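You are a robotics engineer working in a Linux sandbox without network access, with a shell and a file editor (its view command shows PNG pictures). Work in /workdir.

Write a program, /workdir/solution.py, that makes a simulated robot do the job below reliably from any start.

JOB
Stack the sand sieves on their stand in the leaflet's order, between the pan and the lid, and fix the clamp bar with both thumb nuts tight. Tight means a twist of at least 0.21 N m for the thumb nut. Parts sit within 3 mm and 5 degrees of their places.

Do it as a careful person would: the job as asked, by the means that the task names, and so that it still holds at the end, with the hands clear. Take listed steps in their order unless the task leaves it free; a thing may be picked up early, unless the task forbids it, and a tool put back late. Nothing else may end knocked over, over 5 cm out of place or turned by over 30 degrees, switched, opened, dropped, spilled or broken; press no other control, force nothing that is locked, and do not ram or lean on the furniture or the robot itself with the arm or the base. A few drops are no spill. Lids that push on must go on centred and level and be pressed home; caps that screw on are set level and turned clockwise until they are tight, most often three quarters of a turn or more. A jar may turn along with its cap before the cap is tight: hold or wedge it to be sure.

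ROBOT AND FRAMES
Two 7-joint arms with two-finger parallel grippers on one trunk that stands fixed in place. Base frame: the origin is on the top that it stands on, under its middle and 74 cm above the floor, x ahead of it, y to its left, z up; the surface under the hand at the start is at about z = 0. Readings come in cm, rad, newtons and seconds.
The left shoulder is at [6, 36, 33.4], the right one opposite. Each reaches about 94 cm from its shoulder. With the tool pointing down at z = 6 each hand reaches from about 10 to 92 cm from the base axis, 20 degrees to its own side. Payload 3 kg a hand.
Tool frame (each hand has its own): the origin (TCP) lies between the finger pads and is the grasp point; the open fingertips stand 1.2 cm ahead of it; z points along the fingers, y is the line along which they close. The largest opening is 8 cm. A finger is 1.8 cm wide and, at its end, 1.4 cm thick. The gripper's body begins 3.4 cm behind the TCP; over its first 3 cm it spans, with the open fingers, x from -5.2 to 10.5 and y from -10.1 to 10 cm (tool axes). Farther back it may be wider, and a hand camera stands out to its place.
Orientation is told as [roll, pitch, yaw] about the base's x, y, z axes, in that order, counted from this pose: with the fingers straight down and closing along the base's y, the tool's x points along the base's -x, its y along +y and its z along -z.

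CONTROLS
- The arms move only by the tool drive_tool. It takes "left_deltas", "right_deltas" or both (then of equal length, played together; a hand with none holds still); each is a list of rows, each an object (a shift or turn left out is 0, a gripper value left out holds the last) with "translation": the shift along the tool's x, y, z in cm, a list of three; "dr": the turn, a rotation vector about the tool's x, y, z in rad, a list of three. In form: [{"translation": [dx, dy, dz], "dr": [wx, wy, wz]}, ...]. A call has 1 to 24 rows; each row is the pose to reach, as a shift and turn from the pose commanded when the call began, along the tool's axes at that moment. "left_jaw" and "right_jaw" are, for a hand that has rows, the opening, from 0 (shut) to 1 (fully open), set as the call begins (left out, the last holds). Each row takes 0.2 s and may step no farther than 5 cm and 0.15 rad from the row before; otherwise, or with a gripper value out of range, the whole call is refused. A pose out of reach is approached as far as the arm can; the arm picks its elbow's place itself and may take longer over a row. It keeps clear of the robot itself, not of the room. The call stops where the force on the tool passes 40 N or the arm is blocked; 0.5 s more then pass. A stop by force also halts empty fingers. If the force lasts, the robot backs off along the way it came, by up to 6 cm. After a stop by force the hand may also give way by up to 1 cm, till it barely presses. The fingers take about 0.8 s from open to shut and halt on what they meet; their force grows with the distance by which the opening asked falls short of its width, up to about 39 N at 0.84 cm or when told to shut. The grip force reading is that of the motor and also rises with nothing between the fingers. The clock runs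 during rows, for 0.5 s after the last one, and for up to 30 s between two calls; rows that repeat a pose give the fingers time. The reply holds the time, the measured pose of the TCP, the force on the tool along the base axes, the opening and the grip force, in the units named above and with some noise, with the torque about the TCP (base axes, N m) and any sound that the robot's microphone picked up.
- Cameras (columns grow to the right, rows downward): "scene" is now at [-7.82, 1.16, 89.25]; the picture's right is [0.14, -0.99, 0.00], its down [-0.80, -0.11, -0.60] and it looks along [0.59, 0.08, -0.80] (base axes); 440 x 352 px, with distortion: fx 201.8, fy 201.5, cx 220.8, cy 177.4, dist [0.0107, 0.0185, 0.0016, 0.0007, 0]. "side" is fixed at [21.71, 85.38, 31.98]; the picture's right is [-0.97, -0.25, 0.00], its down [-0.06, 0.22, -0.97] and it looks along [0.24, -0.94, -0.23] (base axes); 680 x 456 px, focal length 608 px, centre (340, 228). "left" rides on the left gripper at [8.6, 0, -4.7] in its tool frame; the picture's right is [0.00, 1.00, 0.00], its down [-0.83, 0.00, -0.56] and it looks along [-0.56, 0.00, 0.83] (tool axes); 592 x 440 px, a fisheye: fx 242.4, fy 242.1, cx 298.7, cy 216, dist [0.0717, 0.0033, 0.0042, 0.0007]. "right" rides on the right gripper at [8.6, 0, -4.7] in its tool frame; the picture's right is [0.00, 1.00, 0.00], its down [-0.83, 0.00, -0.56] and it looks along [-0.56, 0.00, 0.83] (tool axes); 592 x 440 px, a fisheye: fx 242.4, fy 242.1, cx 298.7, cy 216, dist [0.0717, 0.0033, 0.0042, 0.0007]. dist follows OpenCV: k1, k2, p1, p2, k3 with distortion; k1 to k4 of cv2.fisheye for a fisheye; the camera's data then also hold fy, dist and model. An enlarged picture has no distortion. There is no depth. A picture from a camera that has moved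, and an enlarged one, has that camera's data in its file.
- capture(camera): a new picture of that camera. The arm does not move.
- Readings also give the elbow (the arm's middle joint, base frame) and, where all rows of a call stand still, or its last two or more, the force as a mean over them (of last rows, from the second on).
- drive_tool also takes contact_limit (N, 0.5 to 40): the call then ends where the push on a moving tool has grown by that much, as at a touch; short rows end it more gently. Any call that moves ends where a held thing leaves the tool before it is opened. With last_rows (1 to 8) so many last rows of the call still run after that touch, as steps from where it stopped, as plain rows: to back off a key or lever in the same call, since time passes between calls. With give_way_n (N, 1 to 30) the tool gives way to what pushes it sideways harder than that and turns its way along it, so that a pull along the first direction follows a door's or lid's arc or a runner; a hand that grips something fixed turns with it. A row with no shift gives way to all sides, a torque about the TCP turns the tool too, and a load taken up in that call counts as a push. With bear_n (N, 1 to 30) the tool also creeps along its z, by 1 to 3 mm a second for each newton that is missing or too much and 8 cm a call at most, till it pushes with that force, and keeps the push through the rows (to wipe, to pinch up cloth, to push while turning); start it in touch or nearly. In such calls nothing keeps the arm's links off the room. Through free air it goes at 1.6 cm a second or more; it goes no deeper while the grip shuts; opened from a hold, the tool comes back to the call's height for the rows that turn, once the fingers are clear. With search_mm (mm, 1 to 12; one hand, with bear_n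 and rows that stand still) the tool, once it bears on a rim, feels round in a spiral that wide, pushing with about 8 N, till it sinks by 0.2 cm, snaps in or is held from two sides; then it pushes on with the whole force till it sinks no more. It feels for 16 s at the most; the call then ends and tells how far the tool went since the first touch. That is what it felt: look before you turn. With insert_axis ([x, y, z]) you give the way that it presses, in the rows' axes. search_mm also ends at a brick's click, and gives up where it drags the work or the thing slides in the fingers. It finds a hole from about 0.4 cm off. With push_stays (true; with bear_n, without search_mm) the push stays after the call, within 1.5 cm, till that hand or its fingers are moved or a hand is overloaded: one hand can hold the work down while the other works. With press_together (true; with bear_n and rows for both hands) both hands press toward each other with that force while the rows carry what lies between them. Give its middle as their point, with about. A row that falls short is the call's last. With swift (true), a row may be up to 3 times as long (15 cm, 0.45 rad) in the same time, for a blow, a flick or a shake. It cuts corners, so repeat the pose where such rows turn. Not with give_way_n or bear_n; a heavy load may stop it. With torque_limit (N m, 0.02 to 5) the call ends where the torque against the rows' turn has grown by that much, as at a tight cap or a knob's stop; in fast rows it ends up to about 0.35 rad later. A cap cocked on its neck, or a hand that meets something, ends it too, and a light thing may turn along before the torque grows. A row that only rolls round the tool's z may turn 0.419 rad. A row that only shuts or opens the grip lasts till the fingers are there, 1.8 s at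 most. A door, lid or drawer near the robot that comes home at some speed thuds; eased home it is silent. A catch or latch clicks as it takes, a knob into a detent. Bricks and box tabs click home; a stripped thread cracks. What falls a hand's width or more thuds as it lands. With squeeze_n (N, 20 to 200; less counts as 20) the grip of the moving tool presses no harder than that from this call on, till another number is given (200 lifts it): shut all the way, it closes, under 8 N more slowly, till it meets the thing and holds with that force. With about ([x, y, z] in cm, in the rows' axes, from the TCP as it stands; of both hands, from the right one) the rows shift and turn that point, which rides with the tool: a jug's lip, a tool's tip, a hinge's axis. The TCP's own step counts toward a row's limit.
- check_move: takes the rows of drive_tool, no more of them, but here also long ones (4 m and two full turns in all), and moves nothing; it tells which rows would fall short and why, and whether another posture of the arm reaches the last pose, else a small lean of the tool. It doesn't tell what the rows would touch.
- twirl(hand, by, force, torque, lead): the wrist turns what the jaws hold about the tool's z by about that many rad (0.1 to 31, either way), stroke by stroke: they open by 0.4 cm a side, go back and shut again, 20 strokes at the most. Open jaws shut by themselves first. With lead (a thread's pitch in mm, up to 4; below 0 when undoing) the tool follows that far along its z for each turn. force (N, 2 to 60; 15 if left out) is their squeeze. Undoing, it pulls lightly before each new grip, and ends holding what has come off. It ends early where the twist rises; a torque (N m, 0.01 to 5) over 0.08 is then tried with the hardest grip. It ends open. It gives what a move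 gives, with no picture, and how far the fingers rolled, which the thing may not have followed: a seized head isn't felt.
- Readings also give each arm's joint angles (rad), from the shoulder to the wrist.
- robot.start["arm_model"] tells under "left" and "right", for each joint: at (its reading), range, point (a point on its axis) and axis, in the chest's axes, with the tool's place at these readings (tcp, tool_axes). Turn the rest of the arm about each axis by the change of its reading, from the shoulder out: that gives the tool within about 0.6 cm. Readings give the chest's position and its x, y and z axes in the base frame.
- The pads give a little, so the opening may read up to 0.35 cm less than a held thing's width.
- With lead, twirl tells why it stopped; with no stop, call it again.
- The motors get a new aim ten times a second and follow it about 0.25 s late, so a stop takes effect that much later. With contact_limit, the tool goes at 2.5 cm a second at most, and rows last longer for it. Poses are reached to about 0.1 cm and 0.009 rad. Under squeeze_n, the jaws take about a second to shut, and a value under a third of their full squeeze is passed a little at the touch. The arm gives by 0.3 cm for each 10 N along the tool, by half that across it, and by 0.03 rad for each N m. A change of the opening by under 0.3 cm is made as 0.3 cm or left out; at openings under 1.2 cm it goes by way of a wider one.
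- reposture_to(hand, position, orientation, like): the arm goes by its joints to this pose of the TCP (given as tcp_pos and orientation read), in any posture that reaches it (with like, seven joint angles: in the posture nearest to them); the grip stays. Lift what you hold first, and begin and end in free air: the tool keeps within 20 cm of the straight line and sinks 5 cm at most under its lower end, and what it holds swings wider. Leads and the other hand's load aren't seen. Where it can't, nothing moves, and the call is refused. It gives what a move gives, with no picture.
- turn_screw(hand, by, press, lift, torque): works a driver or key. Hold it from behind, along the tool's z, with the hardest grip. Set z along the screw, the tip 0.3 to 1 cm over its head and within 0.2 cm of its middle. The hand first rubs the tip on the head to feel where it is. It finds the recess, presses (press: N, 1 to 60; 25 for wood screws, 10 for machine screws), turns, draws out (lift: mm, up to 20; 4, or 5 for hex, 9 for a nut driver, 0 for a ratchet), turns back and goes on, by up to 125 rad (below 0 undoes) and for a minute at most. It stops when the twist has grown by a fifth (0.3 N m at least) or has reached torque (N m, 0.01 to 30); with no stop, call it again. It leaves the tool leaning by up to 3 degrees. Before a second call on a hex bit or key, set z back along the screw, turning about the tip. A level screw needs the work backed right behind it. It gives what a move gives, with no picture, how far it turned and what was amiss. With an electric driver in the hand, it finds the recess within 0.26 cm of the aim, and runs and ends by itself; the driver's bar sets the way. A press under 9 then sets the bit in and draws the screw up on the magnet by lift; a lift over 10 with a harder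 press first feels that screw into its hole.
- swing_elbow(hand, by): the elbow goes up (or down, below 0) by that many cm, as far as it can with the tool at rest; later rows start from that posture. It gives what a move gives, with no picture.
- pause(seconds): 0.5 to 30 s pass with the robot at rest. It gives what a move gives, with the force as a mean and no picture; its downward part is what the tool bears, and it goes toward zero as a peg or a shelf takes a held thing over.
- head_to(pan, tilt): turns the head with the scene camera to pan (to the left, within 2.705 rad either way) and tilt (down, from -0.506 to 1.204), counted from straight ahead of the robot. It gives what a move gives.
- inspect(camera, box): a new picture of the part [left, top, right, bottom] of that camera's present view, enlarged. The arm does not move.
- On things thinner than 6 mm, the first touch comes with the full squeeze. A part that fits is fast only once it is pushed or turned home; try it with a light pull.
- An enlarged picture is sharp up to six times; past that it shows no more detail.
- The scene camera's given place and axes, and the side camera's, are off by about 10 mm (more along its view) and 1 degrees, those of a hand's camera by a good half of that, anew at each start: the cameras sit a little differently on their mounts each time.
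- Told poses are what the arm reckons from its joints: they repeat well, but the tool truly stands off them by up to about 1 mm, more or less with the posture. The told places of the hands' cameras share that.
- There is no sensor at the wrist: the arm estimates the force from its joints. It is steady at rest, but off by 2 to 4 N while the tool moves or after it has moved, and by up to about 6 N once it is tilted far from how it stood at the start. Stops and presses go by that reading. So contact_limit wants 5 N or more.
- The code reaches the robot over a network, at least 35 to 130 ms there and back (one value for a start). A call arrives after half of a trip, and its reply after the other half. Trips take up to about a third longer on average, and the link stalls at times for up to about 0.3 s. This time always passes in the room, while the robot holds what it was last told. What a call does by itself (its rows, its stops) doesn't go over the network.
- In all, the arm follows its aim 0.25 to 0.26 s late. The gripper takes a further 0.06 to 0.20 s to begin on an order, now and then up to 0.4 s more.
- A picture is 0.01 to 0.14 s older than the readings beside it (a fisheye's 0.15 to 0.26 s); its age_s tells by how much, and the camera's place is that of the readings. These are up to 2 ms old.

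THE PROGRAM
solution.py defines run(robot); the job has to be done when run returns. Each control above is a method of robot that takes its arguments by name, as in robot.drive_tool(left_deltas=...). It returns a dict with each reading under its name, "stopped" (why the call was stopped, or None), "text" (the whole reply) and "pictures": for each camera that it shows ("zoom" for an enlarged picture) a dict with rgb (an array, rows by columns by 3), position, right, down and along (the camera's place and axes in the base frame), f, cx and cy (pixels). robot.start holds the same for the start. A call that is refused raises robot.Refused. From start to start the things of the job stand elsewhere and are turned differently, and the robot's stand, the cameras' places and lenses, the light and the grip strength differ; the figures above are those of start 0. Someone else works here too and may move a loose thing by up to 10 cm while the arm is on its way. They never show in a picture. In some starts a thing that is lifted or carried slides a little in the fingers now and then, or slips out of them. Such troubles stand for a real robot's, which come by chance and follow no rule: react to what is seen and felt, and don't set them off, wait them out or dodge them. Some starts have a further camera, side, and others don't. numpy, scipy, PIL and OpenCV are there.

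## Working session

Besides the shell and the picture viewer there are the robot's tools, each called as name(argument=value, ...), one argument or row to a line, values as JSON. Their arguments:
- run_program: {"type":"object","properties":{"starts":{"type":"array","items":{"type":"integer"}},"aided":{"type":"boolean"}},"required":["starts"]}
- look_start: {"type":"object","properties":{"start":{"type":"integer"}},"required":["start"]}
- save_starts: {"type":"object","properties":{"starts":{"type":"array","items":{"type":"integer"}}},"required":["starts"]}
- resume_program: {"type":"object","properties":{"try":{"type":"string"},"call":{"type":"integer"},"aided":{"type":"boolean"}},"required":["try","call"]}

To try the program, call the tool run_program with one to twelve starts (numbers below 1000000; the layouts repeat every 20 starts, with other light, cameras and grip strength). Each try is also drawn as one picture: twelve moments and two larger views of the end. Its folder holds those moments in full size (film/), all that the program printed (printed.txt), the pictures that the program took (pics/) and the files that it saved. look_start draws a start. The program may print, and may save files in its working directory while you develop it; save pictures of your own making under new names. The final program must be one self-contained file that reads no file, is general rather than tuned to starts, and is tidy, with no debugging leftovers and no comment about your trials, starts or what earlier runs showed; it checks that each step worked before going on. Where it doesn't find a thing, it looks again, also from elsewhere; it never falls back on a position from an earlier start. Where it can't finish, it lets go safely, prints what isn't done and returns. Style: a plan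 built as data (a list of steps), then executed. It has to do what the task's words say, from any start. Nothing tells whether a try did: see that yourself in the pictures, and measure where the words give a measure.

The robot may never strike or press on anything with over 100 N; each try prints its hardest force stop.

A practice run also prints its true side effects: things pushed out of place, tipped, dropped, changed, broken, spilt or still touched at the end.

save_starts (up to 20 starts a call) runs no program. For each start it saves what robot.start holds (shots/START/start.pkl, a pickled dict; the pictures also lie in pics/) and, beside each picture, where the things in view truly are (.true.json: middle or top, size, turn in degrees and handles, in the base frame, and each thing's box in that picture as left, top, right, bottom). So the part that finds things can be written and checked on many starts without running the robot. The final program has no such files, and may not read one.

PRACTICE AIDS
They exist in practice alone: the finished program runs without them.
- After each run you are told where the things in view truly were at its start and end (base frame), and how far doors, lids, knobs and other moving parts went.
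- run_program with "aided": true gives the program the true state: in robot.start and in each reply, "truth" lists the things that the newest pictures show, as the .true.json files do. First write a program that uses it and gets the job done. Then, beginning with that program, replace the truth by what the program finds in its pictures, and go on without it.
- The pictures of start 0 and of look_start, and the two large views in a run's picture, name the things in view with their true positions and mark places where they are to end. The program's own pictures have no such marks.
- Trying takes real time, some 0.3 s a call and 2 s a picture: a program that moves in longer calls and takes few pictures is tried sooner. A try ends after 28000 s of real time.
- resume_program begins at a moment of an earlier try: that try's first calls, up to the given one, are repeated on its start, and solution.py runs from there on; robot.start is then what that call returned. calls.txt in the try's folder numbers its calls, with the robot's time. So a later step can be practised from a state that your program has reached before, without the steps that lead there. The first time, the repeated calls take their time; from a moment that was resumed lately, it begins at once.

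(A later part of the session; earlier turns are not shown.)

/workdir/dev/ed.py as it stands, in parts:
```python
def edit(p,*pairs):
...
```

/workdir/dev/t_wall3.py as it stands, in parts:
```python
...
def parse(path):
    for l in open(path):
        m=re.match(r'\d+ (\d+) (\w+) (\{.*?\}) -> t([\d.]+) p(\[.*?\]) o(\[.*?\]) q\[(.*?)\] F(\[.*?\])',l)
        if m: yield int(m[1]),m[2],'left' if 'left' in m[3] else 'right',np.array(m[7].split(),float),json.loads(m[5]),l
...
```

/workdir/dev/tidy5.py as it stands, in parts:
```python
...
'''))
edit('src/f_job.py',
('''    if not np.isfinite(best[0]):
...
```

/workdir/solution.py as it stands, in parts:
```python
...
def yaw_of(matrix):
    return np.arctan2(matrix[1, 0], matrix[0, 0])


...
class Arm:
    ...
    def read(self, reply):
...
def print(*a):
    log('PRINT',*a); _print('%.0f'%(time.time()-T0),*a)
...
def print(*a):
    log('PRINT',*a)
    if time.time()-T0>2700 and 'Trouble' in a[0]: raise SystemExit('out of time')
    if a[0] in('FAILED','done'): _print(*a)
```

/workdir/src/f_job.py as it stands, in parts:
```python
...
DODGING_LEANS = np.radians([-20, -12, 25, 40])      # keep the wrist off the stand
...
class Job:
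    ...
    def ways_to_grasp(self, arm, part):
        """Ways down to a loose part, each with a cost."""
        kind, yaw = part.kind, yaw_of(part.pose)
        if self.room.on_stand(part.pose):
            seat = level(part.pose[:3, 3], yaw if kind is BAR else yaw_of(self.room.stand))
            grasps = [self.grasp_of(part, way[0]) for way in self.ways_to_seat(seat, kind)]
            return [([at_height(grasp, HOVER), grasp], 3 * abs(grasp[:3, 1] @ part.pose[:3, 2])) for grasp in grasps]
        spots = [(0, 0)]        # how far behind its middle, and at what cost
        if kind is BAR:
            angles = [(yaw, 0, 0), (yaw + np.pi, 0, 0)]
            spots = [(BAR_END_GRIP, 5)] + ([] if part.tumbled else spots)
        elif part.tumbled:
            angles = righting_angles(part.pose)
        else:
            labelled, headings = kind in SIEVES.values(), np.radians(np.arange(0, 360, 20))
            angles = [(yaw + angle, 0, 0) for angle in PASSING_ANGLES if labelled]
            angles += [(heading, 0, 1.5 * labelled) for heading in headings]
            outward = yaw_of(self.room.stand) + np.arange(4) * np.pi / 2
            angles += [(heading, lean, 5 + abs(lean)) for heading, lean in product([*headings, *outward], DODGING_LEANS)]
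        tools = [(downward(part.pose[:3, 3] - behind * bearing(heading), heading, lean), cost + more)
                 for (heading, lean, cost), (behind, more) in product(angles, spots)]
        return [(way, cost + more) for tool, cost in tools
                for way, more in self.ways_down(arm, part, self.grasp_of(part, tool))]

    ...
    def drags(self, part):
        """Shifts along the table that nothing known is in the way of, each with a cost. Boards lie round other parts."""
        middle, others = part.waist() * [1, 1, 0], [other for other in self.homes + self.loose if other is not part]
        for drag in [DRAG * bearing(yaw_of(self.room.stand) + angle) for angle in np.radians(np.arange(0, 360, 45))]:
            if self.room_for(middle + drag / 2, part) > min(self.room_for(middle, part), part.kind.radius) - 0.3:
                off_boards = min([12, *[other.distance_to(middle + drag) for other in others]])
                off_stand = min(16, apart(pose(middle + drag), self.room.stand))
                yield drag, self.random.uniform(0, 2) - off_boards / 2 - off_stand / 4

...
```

```bash
cd /workdir; (OMP_NUM_THREADS=1 python3 dev/t_plan.py 0 1 2 3 4 5 6 7 8 9 > /tmp/pa.txt 2>&1 &  OMP_NUM_THREADS=1 python3 dev/t_plan.py 10 11 12 13 14 15 16 17 18 19 > /tmp/pb.txt 2>&1; wait); cat /tmp/pa.txt /tmp/pb.txt
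```

```text
0 walls -61 60 68 leaf111 st1 cal111111 look11111 cal111111 look11111 panR bluL greL yelL purL redL lidR claR thuR2.6 thuR2.5 wallgap 4.3 44s
1 walls -70 50 66 leaf111 st1 cal101111 look11101 cal111111 look11111 panR bluL greL yelL purL redL lidR claR thuL4.3 thuR2.5 wallgap 5.5 47s
2 walls -61 60 62 leaf111 st1 cal111111 look11111 cal111111 look11111 panR bluL greL yelL purL redL lidR claR thuR3.0 thuR3.4 wallgap 4.3 42s
3 walls -56 66 65 leaf111 st1 cal111111 look11111 cal111111 look11101 panR bluL greL yelL purL redL lidR claR thuR2.7 thuR3.1 wallgap 3.9 45s
4 walls -66 56 72 leaf111 st1 cal111111 look11111 cal111111 look11111 panR bluL greL yelL purL redL lidR claR thuR2.9 thuR2.8 wallgap 5.1 41s
5 walls -67 57 71 leaf111 st1 cal111111 look11111 cal111111 look11111 panR bluL greL yelL purL redL lidR claR thuR3.0 thuR2.8 wallgap 5.4 40s
6 walls -62 61 64 leaf111 st1 cal111111 look11111 cal111111 look11111 panR bluL greL yelL purL redL lidR claR thuR3.4 thuR2.6 wallgap 4.7 41s
7 walls -53 70 70 leaf111 st1 cal111111 look11111 cal101111 look11101 panR bluL greL yelL purL redL lidR claR thuR4.4 thuR3.8 wallgap 5.6 36s
8 walls -56 66 62 leaf111 st1 cal111111 look11111 cal111111 look11111 panR bluL greL yelL purL redL lidR claR thuL3.4 thuR2.8 wallgap 3.3 39s
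9 walls -72 51 68 leaf111 st1 cal111111 look11101 cal111111 look11111 panR bluL greL yelL purL redL lidR claR thuR2.5 thuR2.4 wallgap 9.3 42s
10 walls -62 60 60 leaf111 st1 cal111111 look11111 cal111111 look11111 panR bluL greL yelL purL redL lidR claR thuR3.1 thuR2.6 wallgap 3.9 48s
11 walls -63 61 70 leaf111 st1 cal111111 look11111 cal111111 look11111 panR bluL greL yelL purL redL lidR claR thuR2.5 thuR2.5 wallgap 4.6 46s
12 walls -62 59 72 leaf111 st1 cal111111 look11111 cal111111 look11111 panR bluL greL yelL purL redL lidR claR thuR3.3 thuR3.1 wallgap 4.8 41s
13 walls -65 56 66 leaf111 st1 cal101111 look11111 cal111111 look11111 panR bluL greL yelL purL redL lidR claR thuL2.8 thuR2.4 wallgap 4.8 46s
14 walls -56 66 72 leaf111 st1 cal111111 look11111 cal111111 look11111 panR bluL greL yelL purL redL lidR claR thuR3.2 thuR3.4 wallgap 3.3 42s
15 walls -62 64 72 leaf111 st1 cal111111 look11111 cal111111 look11111 panR bluL greL yelL purL redL lidR claR thuR2.6 thuR2.6 wallgap 4.8 43s
16 walls -68 54 70 leaf111 st1 cal111111 look11101 cal111111 look11111 panR bluL greL yelL purL redL lidR claR thuR3.1 thuR2.9 wallgap 6.9 43s
17 walls -66 57 72 leaf111 st1 cal111111 look11111 cal111111 look11111 panR bluL greL yelL purL redL lidR claR thuR3.1 thuR2.9 wallgap 5.0 38s
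18 walls -62 61 72 leaf111 st1 cal111111 look11111 cal111111 look11111 panR bluL greL yelL purL redL lidR claR thuR3.5 thuR3.9 wallgap 4.7 34s
19 walls -58 64 60 leaf111 st1 cal111111 look11111 cal101111 look11111 panR bluL greL yelL purL redL lidR claR thuL3.4 thuR2.7 wallgap 4.0 42s
```

```bash
cd /workdir; python3 - <<'E'
import sys; sys.path.insert(0,'dev')
from ed import edit
edit('src/f_job.py',
("""            outward = yaw_of(self.room.stand) + np.arange(4) * np.pi / 2
            angles += [(heading, lean, 5 + abs(lean)) for heading, lean in product([*headings, *outward], DODGING_LEANS)]
""","""            headings = [*headings, *(yaw_of(self.room.stand) + np.arange(4) * np.pi / 2)]
            angles += [(heading, lean, 5 + abs(lean)) for heading, lean in product(headings, DODGING_LEANS)]
"""),
('''"""Shifts along the table that nothing known is in the way of, each with a cost. Boards lie round other parts."""''',
'''"""Free shifts of a part along the table; the cheapest lead away from the stand and the other parts' boards."""'''))
E
awk 'length>120 {print FILENAME": "FNR": "length}' src/*.py; dev/build.sh; python3 -m pyflakes solution.py 2>&1 | head; python3 - <<'E'
import ast,re,collections
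s=open('/workdir/solution.py').read(); t=ast.parse(s)
names=set()
for n in ast.walk(t):
    if isinstance(n,(ast.FunctionDef,ast.ClassDef)): names.add(n.name)
for n in t.body:
    if isinstance(n,ast.Assign):
        for x in ast.walk(n.targets[0]):
            if isinstance(x,ast.Name): names.add(x.id)
print([n for n in names if len(re.findall(r'\b'+n+r'\b',s))<2])
E
cat src/c_vision.py | head -250
```

```text
1927 solution.py
python3.13: No module named pyflakes
['run']
# ---------------------------------------------------------------- seeing

DISTINCT = 3.5                  # how many times stronger than the grain round it an edge has to be
WIDE_REACHES, FINE_REACHES = (0.5, 0.35, 0.25, 0.15, 0.1, 0.08), (0.12, 0.08, 0.06, 0.06)
GOLDEN_ANGLE = 2.39996
# evenly spread, from upright to upside down
ATTITUDES = [turn(UP * GOLDEN_ANGLE * k) @ turn([0, np.arccos(1 - k / 150), 0]) for k in range(301)]


class View:
    """A picture with its camera. The mount corrects the camera's told place (3) and axes (3)."""

    def __init__(self, picture, mount=np.zeros(6)):
        left, _, right = np.linalg.svd(np.array([picture["right"], picture["down"], picture["along"]]).T)
        self.told = pose(picture["position"], left @ right)
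        self.focal = np.array([picture["f"], picture.get("fy", picture["f"])])
        self.centre = np.array([picture["cx"], picture["cy"]])
        self.fisheye = picture["dist"] if picture.get("model") == "fisheye" else None
        self.image = cv2.GaussianBlur(picture["rgb"].astype(np.float32), (0, 0), 0.7)
        self.size = np.array(self.image.shape[1::-1])
        self.camera = None
        self.remount(mount)

    def remount(self, mount):
        self.camera = self.told @ pose(mount[:3], turn(mount[3:]))
        return self

    def project(self, points):
        ray = (points - self.camera[:3, 3]) @ self.camera[:3, :3]
        if self.fisheye is None:
            return ray[..., :2] / np.maximum(ray[..., 2:], 0.1) * self.focal + self.centre
        side = np.hypot(ray[..., 0], ray[..., 1]) + 1e-9
        angle = np.arctan2(side, ray[..., 2])
        bent = angle * np.polyval([*self.fisheye[::-1], 1], angle ** 2)
        return ray[..., :2] * (bent / side)[..., None] * self.focal + self.centre

    def shows(self, pixels, border=3):
        inside = np.all((pixels > border) & (pixels < self.size - border), -1)
        if self.fisheye is not None:
            inside &= np.linalg.norm((pixels - self.centre) / self.focal, axis=-1) < 1.15
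        return inside

    def sample(self, pixels):
        pixels = np.atleast_2d(np.clip(pixels, -9, 9999) - 0.5).astype(np.float32)
        grid = pixels if pixels.ndim == 3 else pixels[None]
        colours = cv2.remap(self.image, grid, None, cv2.INTER_LINEAR, borderMode=cv2.BORDER_REPLICATE)
        return colours.reshape(*pixels.shape[:-1], 3)

    def colours(self, points):
        return self.sample(self.project(points))

    def from_above(self, middle, half, z, cell):
        """The level plane at z as a picture (x down the rows, y along them), and what of it is in view."""
        steps = np.arange(-round(half / cell), round(half / cell) + 1) * cell
        x, y = np.meshgrid(middle[0] + steps, middle[1] + steps, indexing="ij")
        pixels = self.project(np.dstack([x, y, np.full_like(x, z)]))
        return self.sample(pixels), self.shows(pixels), np.dstack([x, y])


def hue_and_saturation(colours):
    hsv = cv2.cvtColor(np.float32(colours).reshape(1, -1, 3) / 255, cv2.COLOR_RGB2HSV)
    return hsv[0, :, 0].reshape(np.shape(colours)[:-1]), hsv[0, :, 1].reshape(np.shape(colours)[:-1])


def hue_shares(colours, vivid):
    """For each of the named hues, the share of the colours that are vivid and nearest to it."""
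    hue, saturation = hue_and_saturation(colours)
    nearest = np.argmin([np.abs(wrap(hue - named, 360)) for named in HUES.values()], 0)
    return {name: np.mean((nearest == number) & (saturation > vivid)) for number, name in enumerate(HUES)}


def hiding(posts):
    """A test for which points a view can't see for upright cylinders, each given as (x, y, radius, bottom, top)."""
    def hidden(view, points):
        sight = view.camera[:3, 3] - points
        behind = np.zeros(len(points), bool)
        for x, y, radius, bottom, top in posts:
            nearest = np.sum(([x, y] - points[:, :2]) * sight[:, :2], 1) / np.sum(sight[:, :2] ** 2, 1)
            low, high = (np.clip((z - points[:, 2]) / sight[:, 2], 0, 1) for z in (bottom, top))
            passing = points[:, :2] + np.clip(nearest, low, high)[:, None] * sight[:, :2]
            behind |= (np.linalg.norm(passing - [x, y], axis=1) < radius) & (high > 0)
        return behind

    return hidden


class EdgeTrace:
    """The edges that a picture shows within reach of where a model expects them."""

    def __init__(self, view, edges, place, tint, reach, hidden=None):
        points, normals = carry(place, edges[:, :3]), edges[:, 3:6] @ place[:3, :3].T
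        pixels = view.project(points)
        along = view.project(points + 0.01 * tangents(edges) @ place[:3, :3].T) - pixels
        across = np.c_[along[:, 1], -along[:, 0]] / (np.linalg.norm(along, axis=1)[:, None] + 1e-12)
        across *= np.sign(np.sum((view.project(points + 0.01 * normals) - pixels) * across, 1))[:, None]
        self.scale = np.median(np.linalg.norm(along, axis=1)) / 0.01
        span = int(np.clip(reach * self.scale, 2, 60))
        offsets = np.arange(-max(span, 14) - 1.5, max(span, 14) + 1.6, 0.5)
        colours = view.sample(pixels[:, None] + offsets[None, :, None] * across[:, None])
        profile, change, offsets = colours @ np.float32(tint), colours[:, :-2] - colours[:, 2:], offsets[1:-1]
        drop = np.where(np.abs(edges[:, [6]]) < 1, np.abs(change).max(2), change @ np.float32(tint) * edges[:, [6]])
        peaks = (drop[:, 1:-1] >= drop[:, :-2]) & (drop[:, 1:-1] > drop[:, 2:]) & (np.abs(offsets[1:-1]) <= span + 0.5)
        best = np.argmax(peaks * drop[:, 1:-1] * np.exp(-(offsets[1:-1] / span) ** 2), 1) + 1
        before, peak, after = (drop[np.arange(len(best)), best + k] for k in (-1, 0, 1))
        between = np.clip(0.5 * (before - after) / np.minimum(before - 2 * peak + after, -1e-6), -1, 1)
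        facing = (np.sum(normals * (view.camera[:3, 3] - points), 1) > 0) | (edges[:, 7] != ROUND_WALL)
        expected = facing & view.shows(pixels, span) & (True if hidden is None else ~hidden(view, points))
        strong = peak > 0.8 + 0.015 * np.abs(profile).mean(1)
        found = expected & strong & peaks.any(1) & (np.abs(offsets[best]) <= span + 1)
        self.wanted = max(expected.sum(), min(0.5 * facing.sum(), 55))
        self.distinct = (peak > DISTINCT * np.median(np.abs(drop), 1))[found]
        self.view, self.points, self.across = view, edges[found, :3], across[found]
        self.pixels = (pixels + (offsets[best] + between / 2)[:, None] * across)[found]

    def misses(self, place):
        """How far the model's edges lie off the picture's, in pixels."""
        return np.sum((self.view.project(carry(place, self.points)) - self.pixels) * self.across, 1)

    def agreement(self, place):
        """The share of the model's edges that lie on edges which stand out from the grain round them."""
        return np.sum(self.distinct & (np.abs(self.misses(place)) < max(0.7, 0.035 * self.scale))) / self.wanted


def settle(misses, values, spread, tolerance):
    """Robust least squares, drawn to zero values with the given spreads."""
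    for _ in range(4):
        now = misses(values)
        slopes = np.array([(misses(values + 1e-5 * e) - now) / 1e-5 for e in np.eye(len(values))]).T
        weights = 1 / (tolerance ** 2 + now ** 2)
        normal = slopes.T @ (slopes * weights[:, None]) + np.diag(spread ** -2.0)
        values = values - np.linalg.solve(normal, slopes.T @ (weights * now) + values / spread ** 2)
    return values


def nudged(place, change):
    return pose(place[:3, 3] + change[:3], turn(change[3:]) @ place[:3, :3])


def fit_views(sights, tint, guess, spread, reaches, hidden=None, axes=np.eye(3)):
    """The pose at which edges match their views, given as (view, edges), and the share of them that does.

    spread tells how far the pose may differ from the guess, along and about the axes.
    """
    def moved(change):
        return nudged(guess, np.r_[axes @ change[:3], axes @ change[3:]])

    def misses(change):
        return np.concatenate([trace.misses(moved(change)) for trace in traces])

    spread, change = np.maximum(spread, 1e-5), np.zeros(6)
    for reach in reaches:
        traces = [EdgeTrace(view, edges, moved(change), tint, reach, hidden) for view, edges in sights]
        change = settle(misses, change, spread, max(0.5, 0.2 * reach * traces[0].scale))
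    return moved(change), np.mean([trace.agreement(moved(change)) for trace in traces])


def fit(view, edges, *how):
    return fit_views([(view, edges)], *how)


def spot(view, edges, tint, middle, half, z, yaws=(0.0,), count=1, cell=0.1):
    """The best matches of a level model with its origin at z, in a square: (score, pose), best first."""
    edges = edges[edges[:, 6] != 0]
    margin = int(np.linalg.norm(edges[:, :2], axis=1).max() / cell) + 2
    scores = 0
    for height in np.unique(edges[:, 2]):
        colours, shown, places = view.from_above(middle, half + margin * cell, z + height, cell)
        shade = cv2.GaussianBlur(colours @ np.float32(tint), (0, 0), 0.8)
        slopes = np.array(np.gradient(shade))
        slopes *= shown / (np.hypot(*slopes) + 0.7 + 0.025 * colours.mean(2))
        layer = []
        for yaw in yaws:
            rows, turned = edges[edges[:, 2] == height], turn(UP * yaw)[:2, :2].T
            kernel = np.zeros((2 * margin + 1, 2 * margin + 1, 2), np.float32)
            cells = np.round(rows[:, :2] @ turned / cell).astype(int) + margin
            np.add.at(kernel, tuple(cells.T), -rows[:, [6]] * rows[:, 3:5] @ turned)
            layer.append(sum(cv2.filter2D(np.float32(slopes[k]), -1, kernel[..., k]) for k in (0, 1)))
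        scores = scores + np.array(layer)[:, margin:-margin, margin:-margin] / len(edges)
    best, places = scores.max(0), places[margin:-margin, margin:-margin]
    matches = []
    for _ in range(count):
        i, j = np.unravel_index(best.argmax(), best.shape)
        matches.append((best[i, j], level([*places[i, j], z], yaws[scores[:, i, j].argmax()])))
        best[np.linalg.norm(places - places[i, j], axis=2) < 2.0] = -1
    return matches


def looks_like(view, kind, place, vivid=0.3):
    """Whether the colours at a pose are those of this kind of part. Glare may pale a level face, so walls count too."""
    def colours(*rings):
        return view.colours(carry(place, np.vstack([circle(*ring)[:, :3] for ring in rings])))

    def median(*ring):
        return np.median(colours(ring), 0)

    if kind is BAR:
        face = view.colours(carry(place, oblong(5, -0.6, 0.6)[:, :3]))
        return np.mean((np.ptp(face, axis=1) < 12 + 0.15 * face.max(1)) & (face.max(1) < 170)) > 0.5
    facing = unit(view.camera[:3, 3] - place[:3, 3]) @ place[:3, 2]
    if kind is LID and facing > 0.3:
        disc = colours((2.3, -1.85))
        lit = np.percentile(disc.mean(1), 80)
        return hue_and_saturation(np.median(disc, 0))[1] < 0.4 and median(0.5, -0.3).mean() < 0.42 * lit
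    if kind is LID:
        return hue_and_saturation(median(2.6, -2.1))[1] < 0.3
    if kind is PAN and facing > 0.6:
        return max(hue_shares(colours((2.57,), (2.35,)), 0.4).values()) < 0.2
    if kind is PAN:
        return hue_and_saturation(median(2.57))[1] < 0.4
    if kind is NUT:
        return any(hue_shares(colours(ring), vivid)[kind.colour] > 0.3 for ring in ((0.95, -0.3), (1.44, -0.6)))
    return hue_shares(colours((2.57, -0.3), (2.42, -0.9), (2.75, -0.9)), vivid)[kind.colour] > 0.3


def shows_pad(view, place):
    """Whether the clamp bar's red pad is on the face that is seen."""
    return hue_shares(view.colours(carry(place, circle(0.5, BAR.rise - BAR_THICKNESS)[:, :3])), 0.5)["red"] > 0.5


def candidates(view, kind, middle, half, z, count):
    """Poses in a square where a part of this kind may lie, the likeliest first."""
    yaws = np.radians(np.arange(0, 180, 2)) if kind is BAR else (0.0,)
    matches = spot(view, kind.edges, kind.tint, middle, half, z, yaws, count, 0.1 if half < 8 else 0.15)
    return [place for score, place in matches if score > 0.12]


def hiding_part(kind, place, posts):
    knob = [(*place[:2, 3], 0.85, place[2, 3] - 2, place[2, 3] - 0.5)] if kind is LID else []
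    return hiding([*posts, *knob])


def find_part(view, kind, guess, half, posts=()):
    """The pose of a part that lies within so many cm of the guess, or None."""
    spread = np.array([0.5, 0.5, 0.5, 0.04, 0.04, 0.05 if kind is BAR else 0])
    guesses, fits = [guess], []
    for place in candidates(view, kind, guess[:2, 3], half, guess[2, 3], 3):
        yaw = wrap(yaw_of(place) - yaw_of(guess), np.pi) if kind is BAR else 0
        guesses.append(level(place[:3, 3], yaw_of(guess) + yaw))
    for place in guesses:
        hidden = hiding_part(kind, place, posts)
        rough = fit(view, kind.edges, kind.tint, place, spread, WIDE_REACHES, hidden)[0]
        fits += [fit(view, kind.fine_edges, kind.tint, rough, spread, FINE_REACHES, hidden),
                 fit(view, kind.fine_edges, kind.tint, place, spread, WIDE_REACHES, hidden)]
    least = 0.65 if kind is BAR and half > 1 else 0.45
    fits = [(place, agreement) for place, agreement in fits
            if agreement > least and abs((place - guess)[2, 3]) < 1.2 and looks_like(view, kind, place)]
    return max(fits, key=lambda match: match[1], default=[None])[0]


def find_held(view, kind, tool, in_hand, posts):
```

```bash
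cd /workdir; sed -n 250,480p src/c_vision.py
```

```text
def find_held(view, kind, tool, in_hand, posts):
    """The pose of a part between the pads, where it may have slid or swivelled, or None."""
    spread = np.array([0.5, 0.1, 0.5, 0.003, 0.1, 0.01 if kind is BAR else 0])

    def match(x, z, pitch, reaches):
        guess = tool @ pose([x, 0, z], turn([0, pitch, 0])) @ in_hand
        hidden = hiding_part(kind, guess, posts)
        return fit(view, kind.fine_edges, kind.tint, guess, spread, reaches, hidden, tool[:3, :3])

    place, agreement = match(0, 0, 0, FINE_REACHES)
    if agreement < 0.7:
        slides = product((-0.6, -0.3, 0, 0.3, 0.6), (0, 0.3, 0.6, 0.9), (-0.15, 0, 0.15))
        slid = max((match(*slide, (0.25, *FINE_REACHES)) for slide in slides), key=lambda m: m[1])
        place, agreement = slid if slid[1] > agreement + 0.08 else (place, agreement)
    return place if agreement > 0.35 else None


def shown_edges(view, kind, place):
    """The edges of a round part in any attitude, but for those that it hides from the view itself."""
    eye, spacing = carry(np.linalg.inv(place), view.camera[:3, 3]), kind.radius / 8
    rows = [circle(radius, z, count=int(2 * np.pi * radius / spacing), bright=0)
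            for radius, z in kind.profile if radius]
    for upper, lower in zip(kind.profile, kind.profile[1:]):
        wall = np.linspace(upper, lower, max(0, int((upper[1] - lower[1]) / spacing)) + 2)[1:-1]
        for (radius, z), side in product(wall[wall[:, 0] < np.hypot(*eye[:2])], (-1, 1)):
            outward = bearing(np.arctan2(eye[1], eye[0]) + side * np.arccos(radius / np.hypot(*eye[:2])))
            rows.append([*(radius * outward + z * UP), *outward, 0, UP_WALL])
    edges = np.vstack(rows)
    section = cv2.fillPoly(np.zeros((300, 300), np.uint8), [np.int32(np.array(kind.profile) * [50, -50] + 100)], 1)
    rays = edges[:, None, :3] + np.arange(0.05, 6, 0.1)[:, None] * (eye - edges[:, None, :3]) / np.linalg.norm(eye)
    cells = np.clip(np.int32([100.5 - 50 * rays[..., 2], 101.5 + 50 * np.hypot(rays[..., 0], rays[..., 1])]), 0, 299)
    return edges[~cv2.erode(section, np.ones((3, 3)))[tuple(cells)].any(1)]


def centred(kind, middle, attitude):
    return pose(middle, ATTITUDES[attitude]) @ pose(UP * kind.height() / 2)


def spot_tumbled(view, kind, middle, half):
    """How well a round part matches in each attitude and at each place in a level square, and those places."""
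    def doubled(directions):
        """Directions at twice their angles, so that an edge is the same whichever side is the brighter."""
        return np.float32(np.stack([directions[0] ** 2 - directions[1] ** 2, 2 * directions[0] * directions[1]], -1))

    cell, margin, eye = kind.radius / 18, 36, view.camera[:3, 3]
    colours, shown, places = view.from_above(middle, half + margin * cell, middle[2], cell)
    slopes = np.array(np.gradient(cv2.GaussianBlur(colours, (0, 0), 0.7), axis=(0, 1)))
    weights = shown / (np.sum(slopes ** 2, (0, 3)) + 3 * (0.7 + 0.025 * colours.mean(2)) ** 2)
    grain, scores = np.float32(doubled(slopes).sum(2) * weights[..., None]), []
    for attitude in range(len(ATTITUDES)):
        place = centred(kind, middle, attitude)
        edges = shown_edges(view, kind, place)
        sights = [carry(place, edges[:, :3] + step * tangents(edges)) - eye for step in (0, 0.01)]
        here, further = ((eye - middle + sight * (middle - eye)[2] / sight[:, [2]])[:, :2].T for sight in sights)
        kernel = np.zeros((2 * margin + 1, 2 * margin + 1, 2), np.float32)
        np.add.at(kernel, tuple(np.clip(np.round(here / cell).astype(int) + margin, 0, 2 * margin)),
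                  -doubled(further - here) / np.hypot(*(further - here))[:, None])
        kernel = cv2.GaussianBlur(kernel, (0, 0), 0.8)
        scores.append(cv2.matchTemplate(grain, kernel / np.linalg.norm(kernel), cv2.TM_CCORR).ravel())
    places = places[margin:-margin, margin:-margin].reshape(-1, 2)
    return np.array(scores), np.c_[places, np.full(len(places), middle[2])]


def tumbled_candidates(view, kind, middle):
    """Poses round a place where a round part may lie in any attitude, the likeliest first."""
    matches = []
    for x, y in product(range(-21, 22, 14), repeat=2):
        scores, places = spot_tumbled(view, kind, np.array([middle[0] + x, middle[1] + y, 0.5 + 0.6 * kind.radius]), 7)
        for _ in range(5):
            attitude, number = np.unravel_index(scores.argmax(), scores.shape)
            place = centred(kind, places[number], attitude)
            likeness = sum(int(looks_like(view, kind, place, vivid)) for vivid in (0.15, 0.6))
            matches.append((scores.max() * likeness, place))
            scores[:, np.linalg.norm(places - places[number], axis=1) < kind.radius] = 0
    return [place for score, place in sorted(matches, key=lambda match: -match[0]) if score > 9]


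def fit_tumbled(views, kind, place, posts):
    """The pose of a round part near a guess, the share of its edges that match, and a score among such poses."""
    hidden = hiding(posts)
    for reaches in ((0.2, 0.15, 0.12), (0.12, 0.1, 0.1)):
        sights = [(view, shown_edges(view, kind, place)) for view in views]
        place = fit_views(sights, kind.tint, place, np.repeat([0.3, 0.1], 3), reaches, hidden)[0]
    share = np.mean([fit(*sight, kind.tint, place, np.repeat([0.1, 0.01], 3), (0.08, 0.06), hidden)[1]
                     for sight in sights])
    return place, share, (share - 0.3) * sum(len(edges) for _, edges in sights)


def polish_tumbled(views, kind, place, posts):
    """Like fit_tumbled, for a guess that may be a cm off."""
    for step in (0.6, 0.3):
        match = max((fit_tumbled(views, kind, shifted(place, shift), posts)
                     for shift in product((0, -step, step), repeat=3)), key=lambda other: other[1])
        place = match[0]
    return match


def find_tumbled(views, kind, guess, half, posts):
    """The pose of a round part in any attitude within so many cm of the guess, or None."""
    middle = carry(guess, -UP * kind.height() / 2)
    scores, places = zip(*[spot_tumbled(view, kind, middle, half) for view in views])
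    ranks, fits = np.argsort(-sum(score.max(1) for score in scores)), []
    for attitude in [0, len(ranks) - 1, *ranks[ranks < len(ranks) / 2][:8], *ranks[ranks > len(ranks) / 2][:8]]:
        sightings = [(view.camera[:3, 3], places[0][score[attitude].argmax()]) for view, score in zip(views, scores)]
        fits.append(fit_tumbled(views, kind, centred(kind, crossing(sightings, middle[2]), attitude), posts))
    place, share, _ = max(fits, key=lambda match: match[2])
    if len(views) > 1:
        fits = [polish_tumbled(views, kind, way_up, posts) for way_up in (place, overturned(place, kind.height()))]
        place, share, _ = max(fits, key=lambda match: match[2])
    like = any(looks_like(view, kind, place) for view in views)
    return place if like and share > (0.45 if len(views) > 1 else 0.35) else None


def rod_posts(stand):
    return [(*carry(stand, [side * ROD_OFFSET, 0, 0])[:2], ROD_RADIUS + 0.08, 0, STUD_TOP) for side in (-1, 1)]


def fit_stand(view, guess, posts, rise, reaches):
    return fit(view, STAND_EDGES, GREY, guess, np.array([0.5, 0.5, rise, 0, 0, 0.05]), reaches,
               hiding([*posts, *rod_posts(guess)]))


def find_stand(view, middle, half, stack_top=0.0):
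    """The stand's pose (x along its rods) and the share of its edges that match."""
    def contrast(place):
        sides = [view.colours(carry(place, STAND_EDGES[:, :3] + k * STAND_EDGES[:, 3:6] * STAND_EDGES[:, [6]]))
                 for k in (-0.15, 0.15)]
        return np.tanh(np.log((sides[0].sum(1) + 9) / (sides[1].sum(1) + 9))).mean()

    fits = []
    for _, ring in spot(view, RING[:48] if stack_top else RING, GREY, middle, half, 0.0, count=4, cell=0.12):
        stack = [(*ring[:2, 3], 2.8, 0, stack_top)] if stack_top else []
        spread = np.array([0.5, 0.5, 0.01 if stack else 1, 0, 0, 0])
        ring = fit(view, RING, GREY, ring, spread, WIDE_REACHES, hiding(stack))[0]
        guess = max((level(ring[:3, 3], yaw) for yaw in np.radians(np.arange(0, 360, 2))), key=contrast)
        fits += [fit_stand(view, guess @ level((0, 0, 0), yaw), stack, 0.5, WIDE_REACHES[1:]) for yaw in (0, np.pi)]
    return max(fits, key=lambda match: match[1])


def find_stud(view, guess):
    """The middle of a stud's top near the guess and at its height, or None."""
    steps = np.arange(-4, 5) * 0.15
    fits = [fit(view, STUD_EDGES, GREY, level(guess + [x, y, 0]), np.array([0.3, 0.3, 0, 0, 0, 0]), FINE_REACHES)
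            for x, y in product(steps, steps)]
    place, agreement = max(fits, key=lambda match: match[1])
    return place[:3, 3] if agreement > 0.72 else None


def crossing(sightings, height):
    """The point nearest to lines of sight, each given as (camera, point), that lies at about that height."""
    normal, pull = np.diag([0, 0, 0.02]), UP * 0.02 * height
    for camera, point in sightings:
        across = np.eye(3) - np.outer(unit(point - camera), unit(point - camera))
        normal, pull = normal + across, pull + across @ point
    return np.linalg.solve(normal, pull)


def label_heading(view, place):
    """Where a sieve's two labels face (to within a half turn), and whether an end of one was in view."""
    towards = view.camera[:3, 3] - place[:3, 3]
    facing = np.arctan2(towards[1], towards[0])
    angles = facing + np.radians(np.arange(-56, 56.1, 0.5))
    wall = np.array([[place[:3, 3] + 2.76 * bearing(a) - UP * depth for a in angles]
                     for depth in np.linspace(0.6, 1.3, 8)])
    white = view.colours(wall).min(2).max(0)
    paper = np.log(10 + cv2.morphologyEx(white, cv2.MORPH_CLOSE, np.ones(21)).ravel())      # without the print
    steps = np.convolve(paper, np.r_[np.ones(7), 0, -np.ones(7)] / 7, "valid")
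    headings = np.radians(np.arange(0, 180, 0.5))
    scores = sum(-side * np.interp(wrap(headings + side * LABEL_HALF_ANGLE - facing, np.pi), angles[7:-7] - facing,
                                   steps, 0, 0) for side in (-1, 1))
    seen = scores.max() > 0.4 and np.hypot(*towards[:2]) > PAN.radius + 0.2 * towards[2]
    return (headings[scores.argmax()] if seen else facing + np.pi / 2), seen


def warmth(colours):
    """High for the table's wood, low for paper and walls."""
    return (colours[..., 0] - colours[..., 2]) / (colours.sum(-1) + 30)


def table_reach(view, outward, least):
    """How far the table reaches in a direction, told by where its colour ends; the least where that doesn't show."""
    out, along = np.meshgrid(np.arange(least - 1, 100, 0.5), np.arange(-20, 20.1, 1), indexing="ij")
    sideways = np.cross(UP, outward)
    pixels = view.project(out[..., None] * outward + (along + view.camera[:3, 3] @ sideways)[..., None] * sideways)
    warm, shown = warmth(view.sample(pixels)), view.shows(pixels)
    steps = np.sort((warm[:-4] - warm[4:]) * (shown[:-4] & shown[4:]), 1)[:, 13:].mean(1)
    return out[2 + steps.argmax(), 0] if steps.max() > 0.03 else least


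def find_leaflet(view):
    """The middle of the leaflet's lower edge, with x pointing behind it, and how it stands out from the table."""
    cell, reach = 0.25, 100
    colours, shown, places = view.from_above((55, 0), 55, 0.2, cell)
    paper, wood = np.percentile(warmth(colours)[shown], [25, 90])
    warm = np.float32(np.clip((warmth(colours) - paper) / (wood - paper), 0, 1))
    x, y = (np.mgrid[-reach:reach + 1, -reach:reach + 1] * cell)

    def mean(image, region):
        return cv2.filter2D(image, -1, np.float32(region / region.sum()), borderType=cv2.BORDER_CONSTANT)

    best = (None, -1.0)
    for yaw in np.radians(np.arange(-30, 30.1, 1)):
        behind, aside = x * np.cos(yaw) + y * np.sin(yaw), y * np.cos(yaw) - x * np.sin(yaw)
        strip, within = np.abs(behind - 0.4) < 0.4, np.abs(aside) < LEAFLET_HALF
        ends = [mean(warm, strip & (np.abs(side * aside - LEAFLET_HALF - 1) < 1))
                - mean(warm, strip & (np.abs(side * aside - LEAFLET_HALF + 1) < 1)) for side in (-1, 1)]
        front = mean(warm, within & (np.abs(behind + 0.4) < 0.4)) - mean(warm, within & strip)
        scores = (3 * np.min([front, *ends], 0) + front + sum(ends)) / 6 * (mean(np.float32(shown), strip) > 0.99)
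        if scores.max() > best[1]:
            best = (level([*places[np.unravel_index(scores.argmax(), scores.shape)], 0], yaw), scores.max())
    return best


def on_leaflet(leaflet, to_right, upward):
    return carry(leaflet, np.stack([upward * np.sin(LEAFLET_LEAN), -to_right, upward * np.cos(LEAFLET_LEAN)], -1))


def read_leaflet(view, leaflet):
    """The sieves' colours in the order of the leaflet's steps, or None where they can't be made out."""
    page = view.colours(on_leaflet(leaflet, *np.mgrid[-17:17:0.5, 12:25:0.5])).reshape(-1, 3)
    paper = np.median(page[page.sum(1) > np.median(page.sum(1))], 0)
    order, patch = [], np.mgrid[-2:2.01:0.1, -1.6:1.61:0.1]
    for to_right, upward in LEAFLET_SIEVE_CELLS:
        drawing = view.colours(on_leaflet(leaflet, to_right + patch[0], upward + patch[1]))
        shares = hue_shares(drawing * paper.mean() / paper, 0.3)
        order.append(max(shares, key=shares.get))
        if shares[order[-1]] < max(0.12, 0.6 * sum(shares.values())):
            return None
    return order if len(set(order)) == len(SIEVES) else None
```

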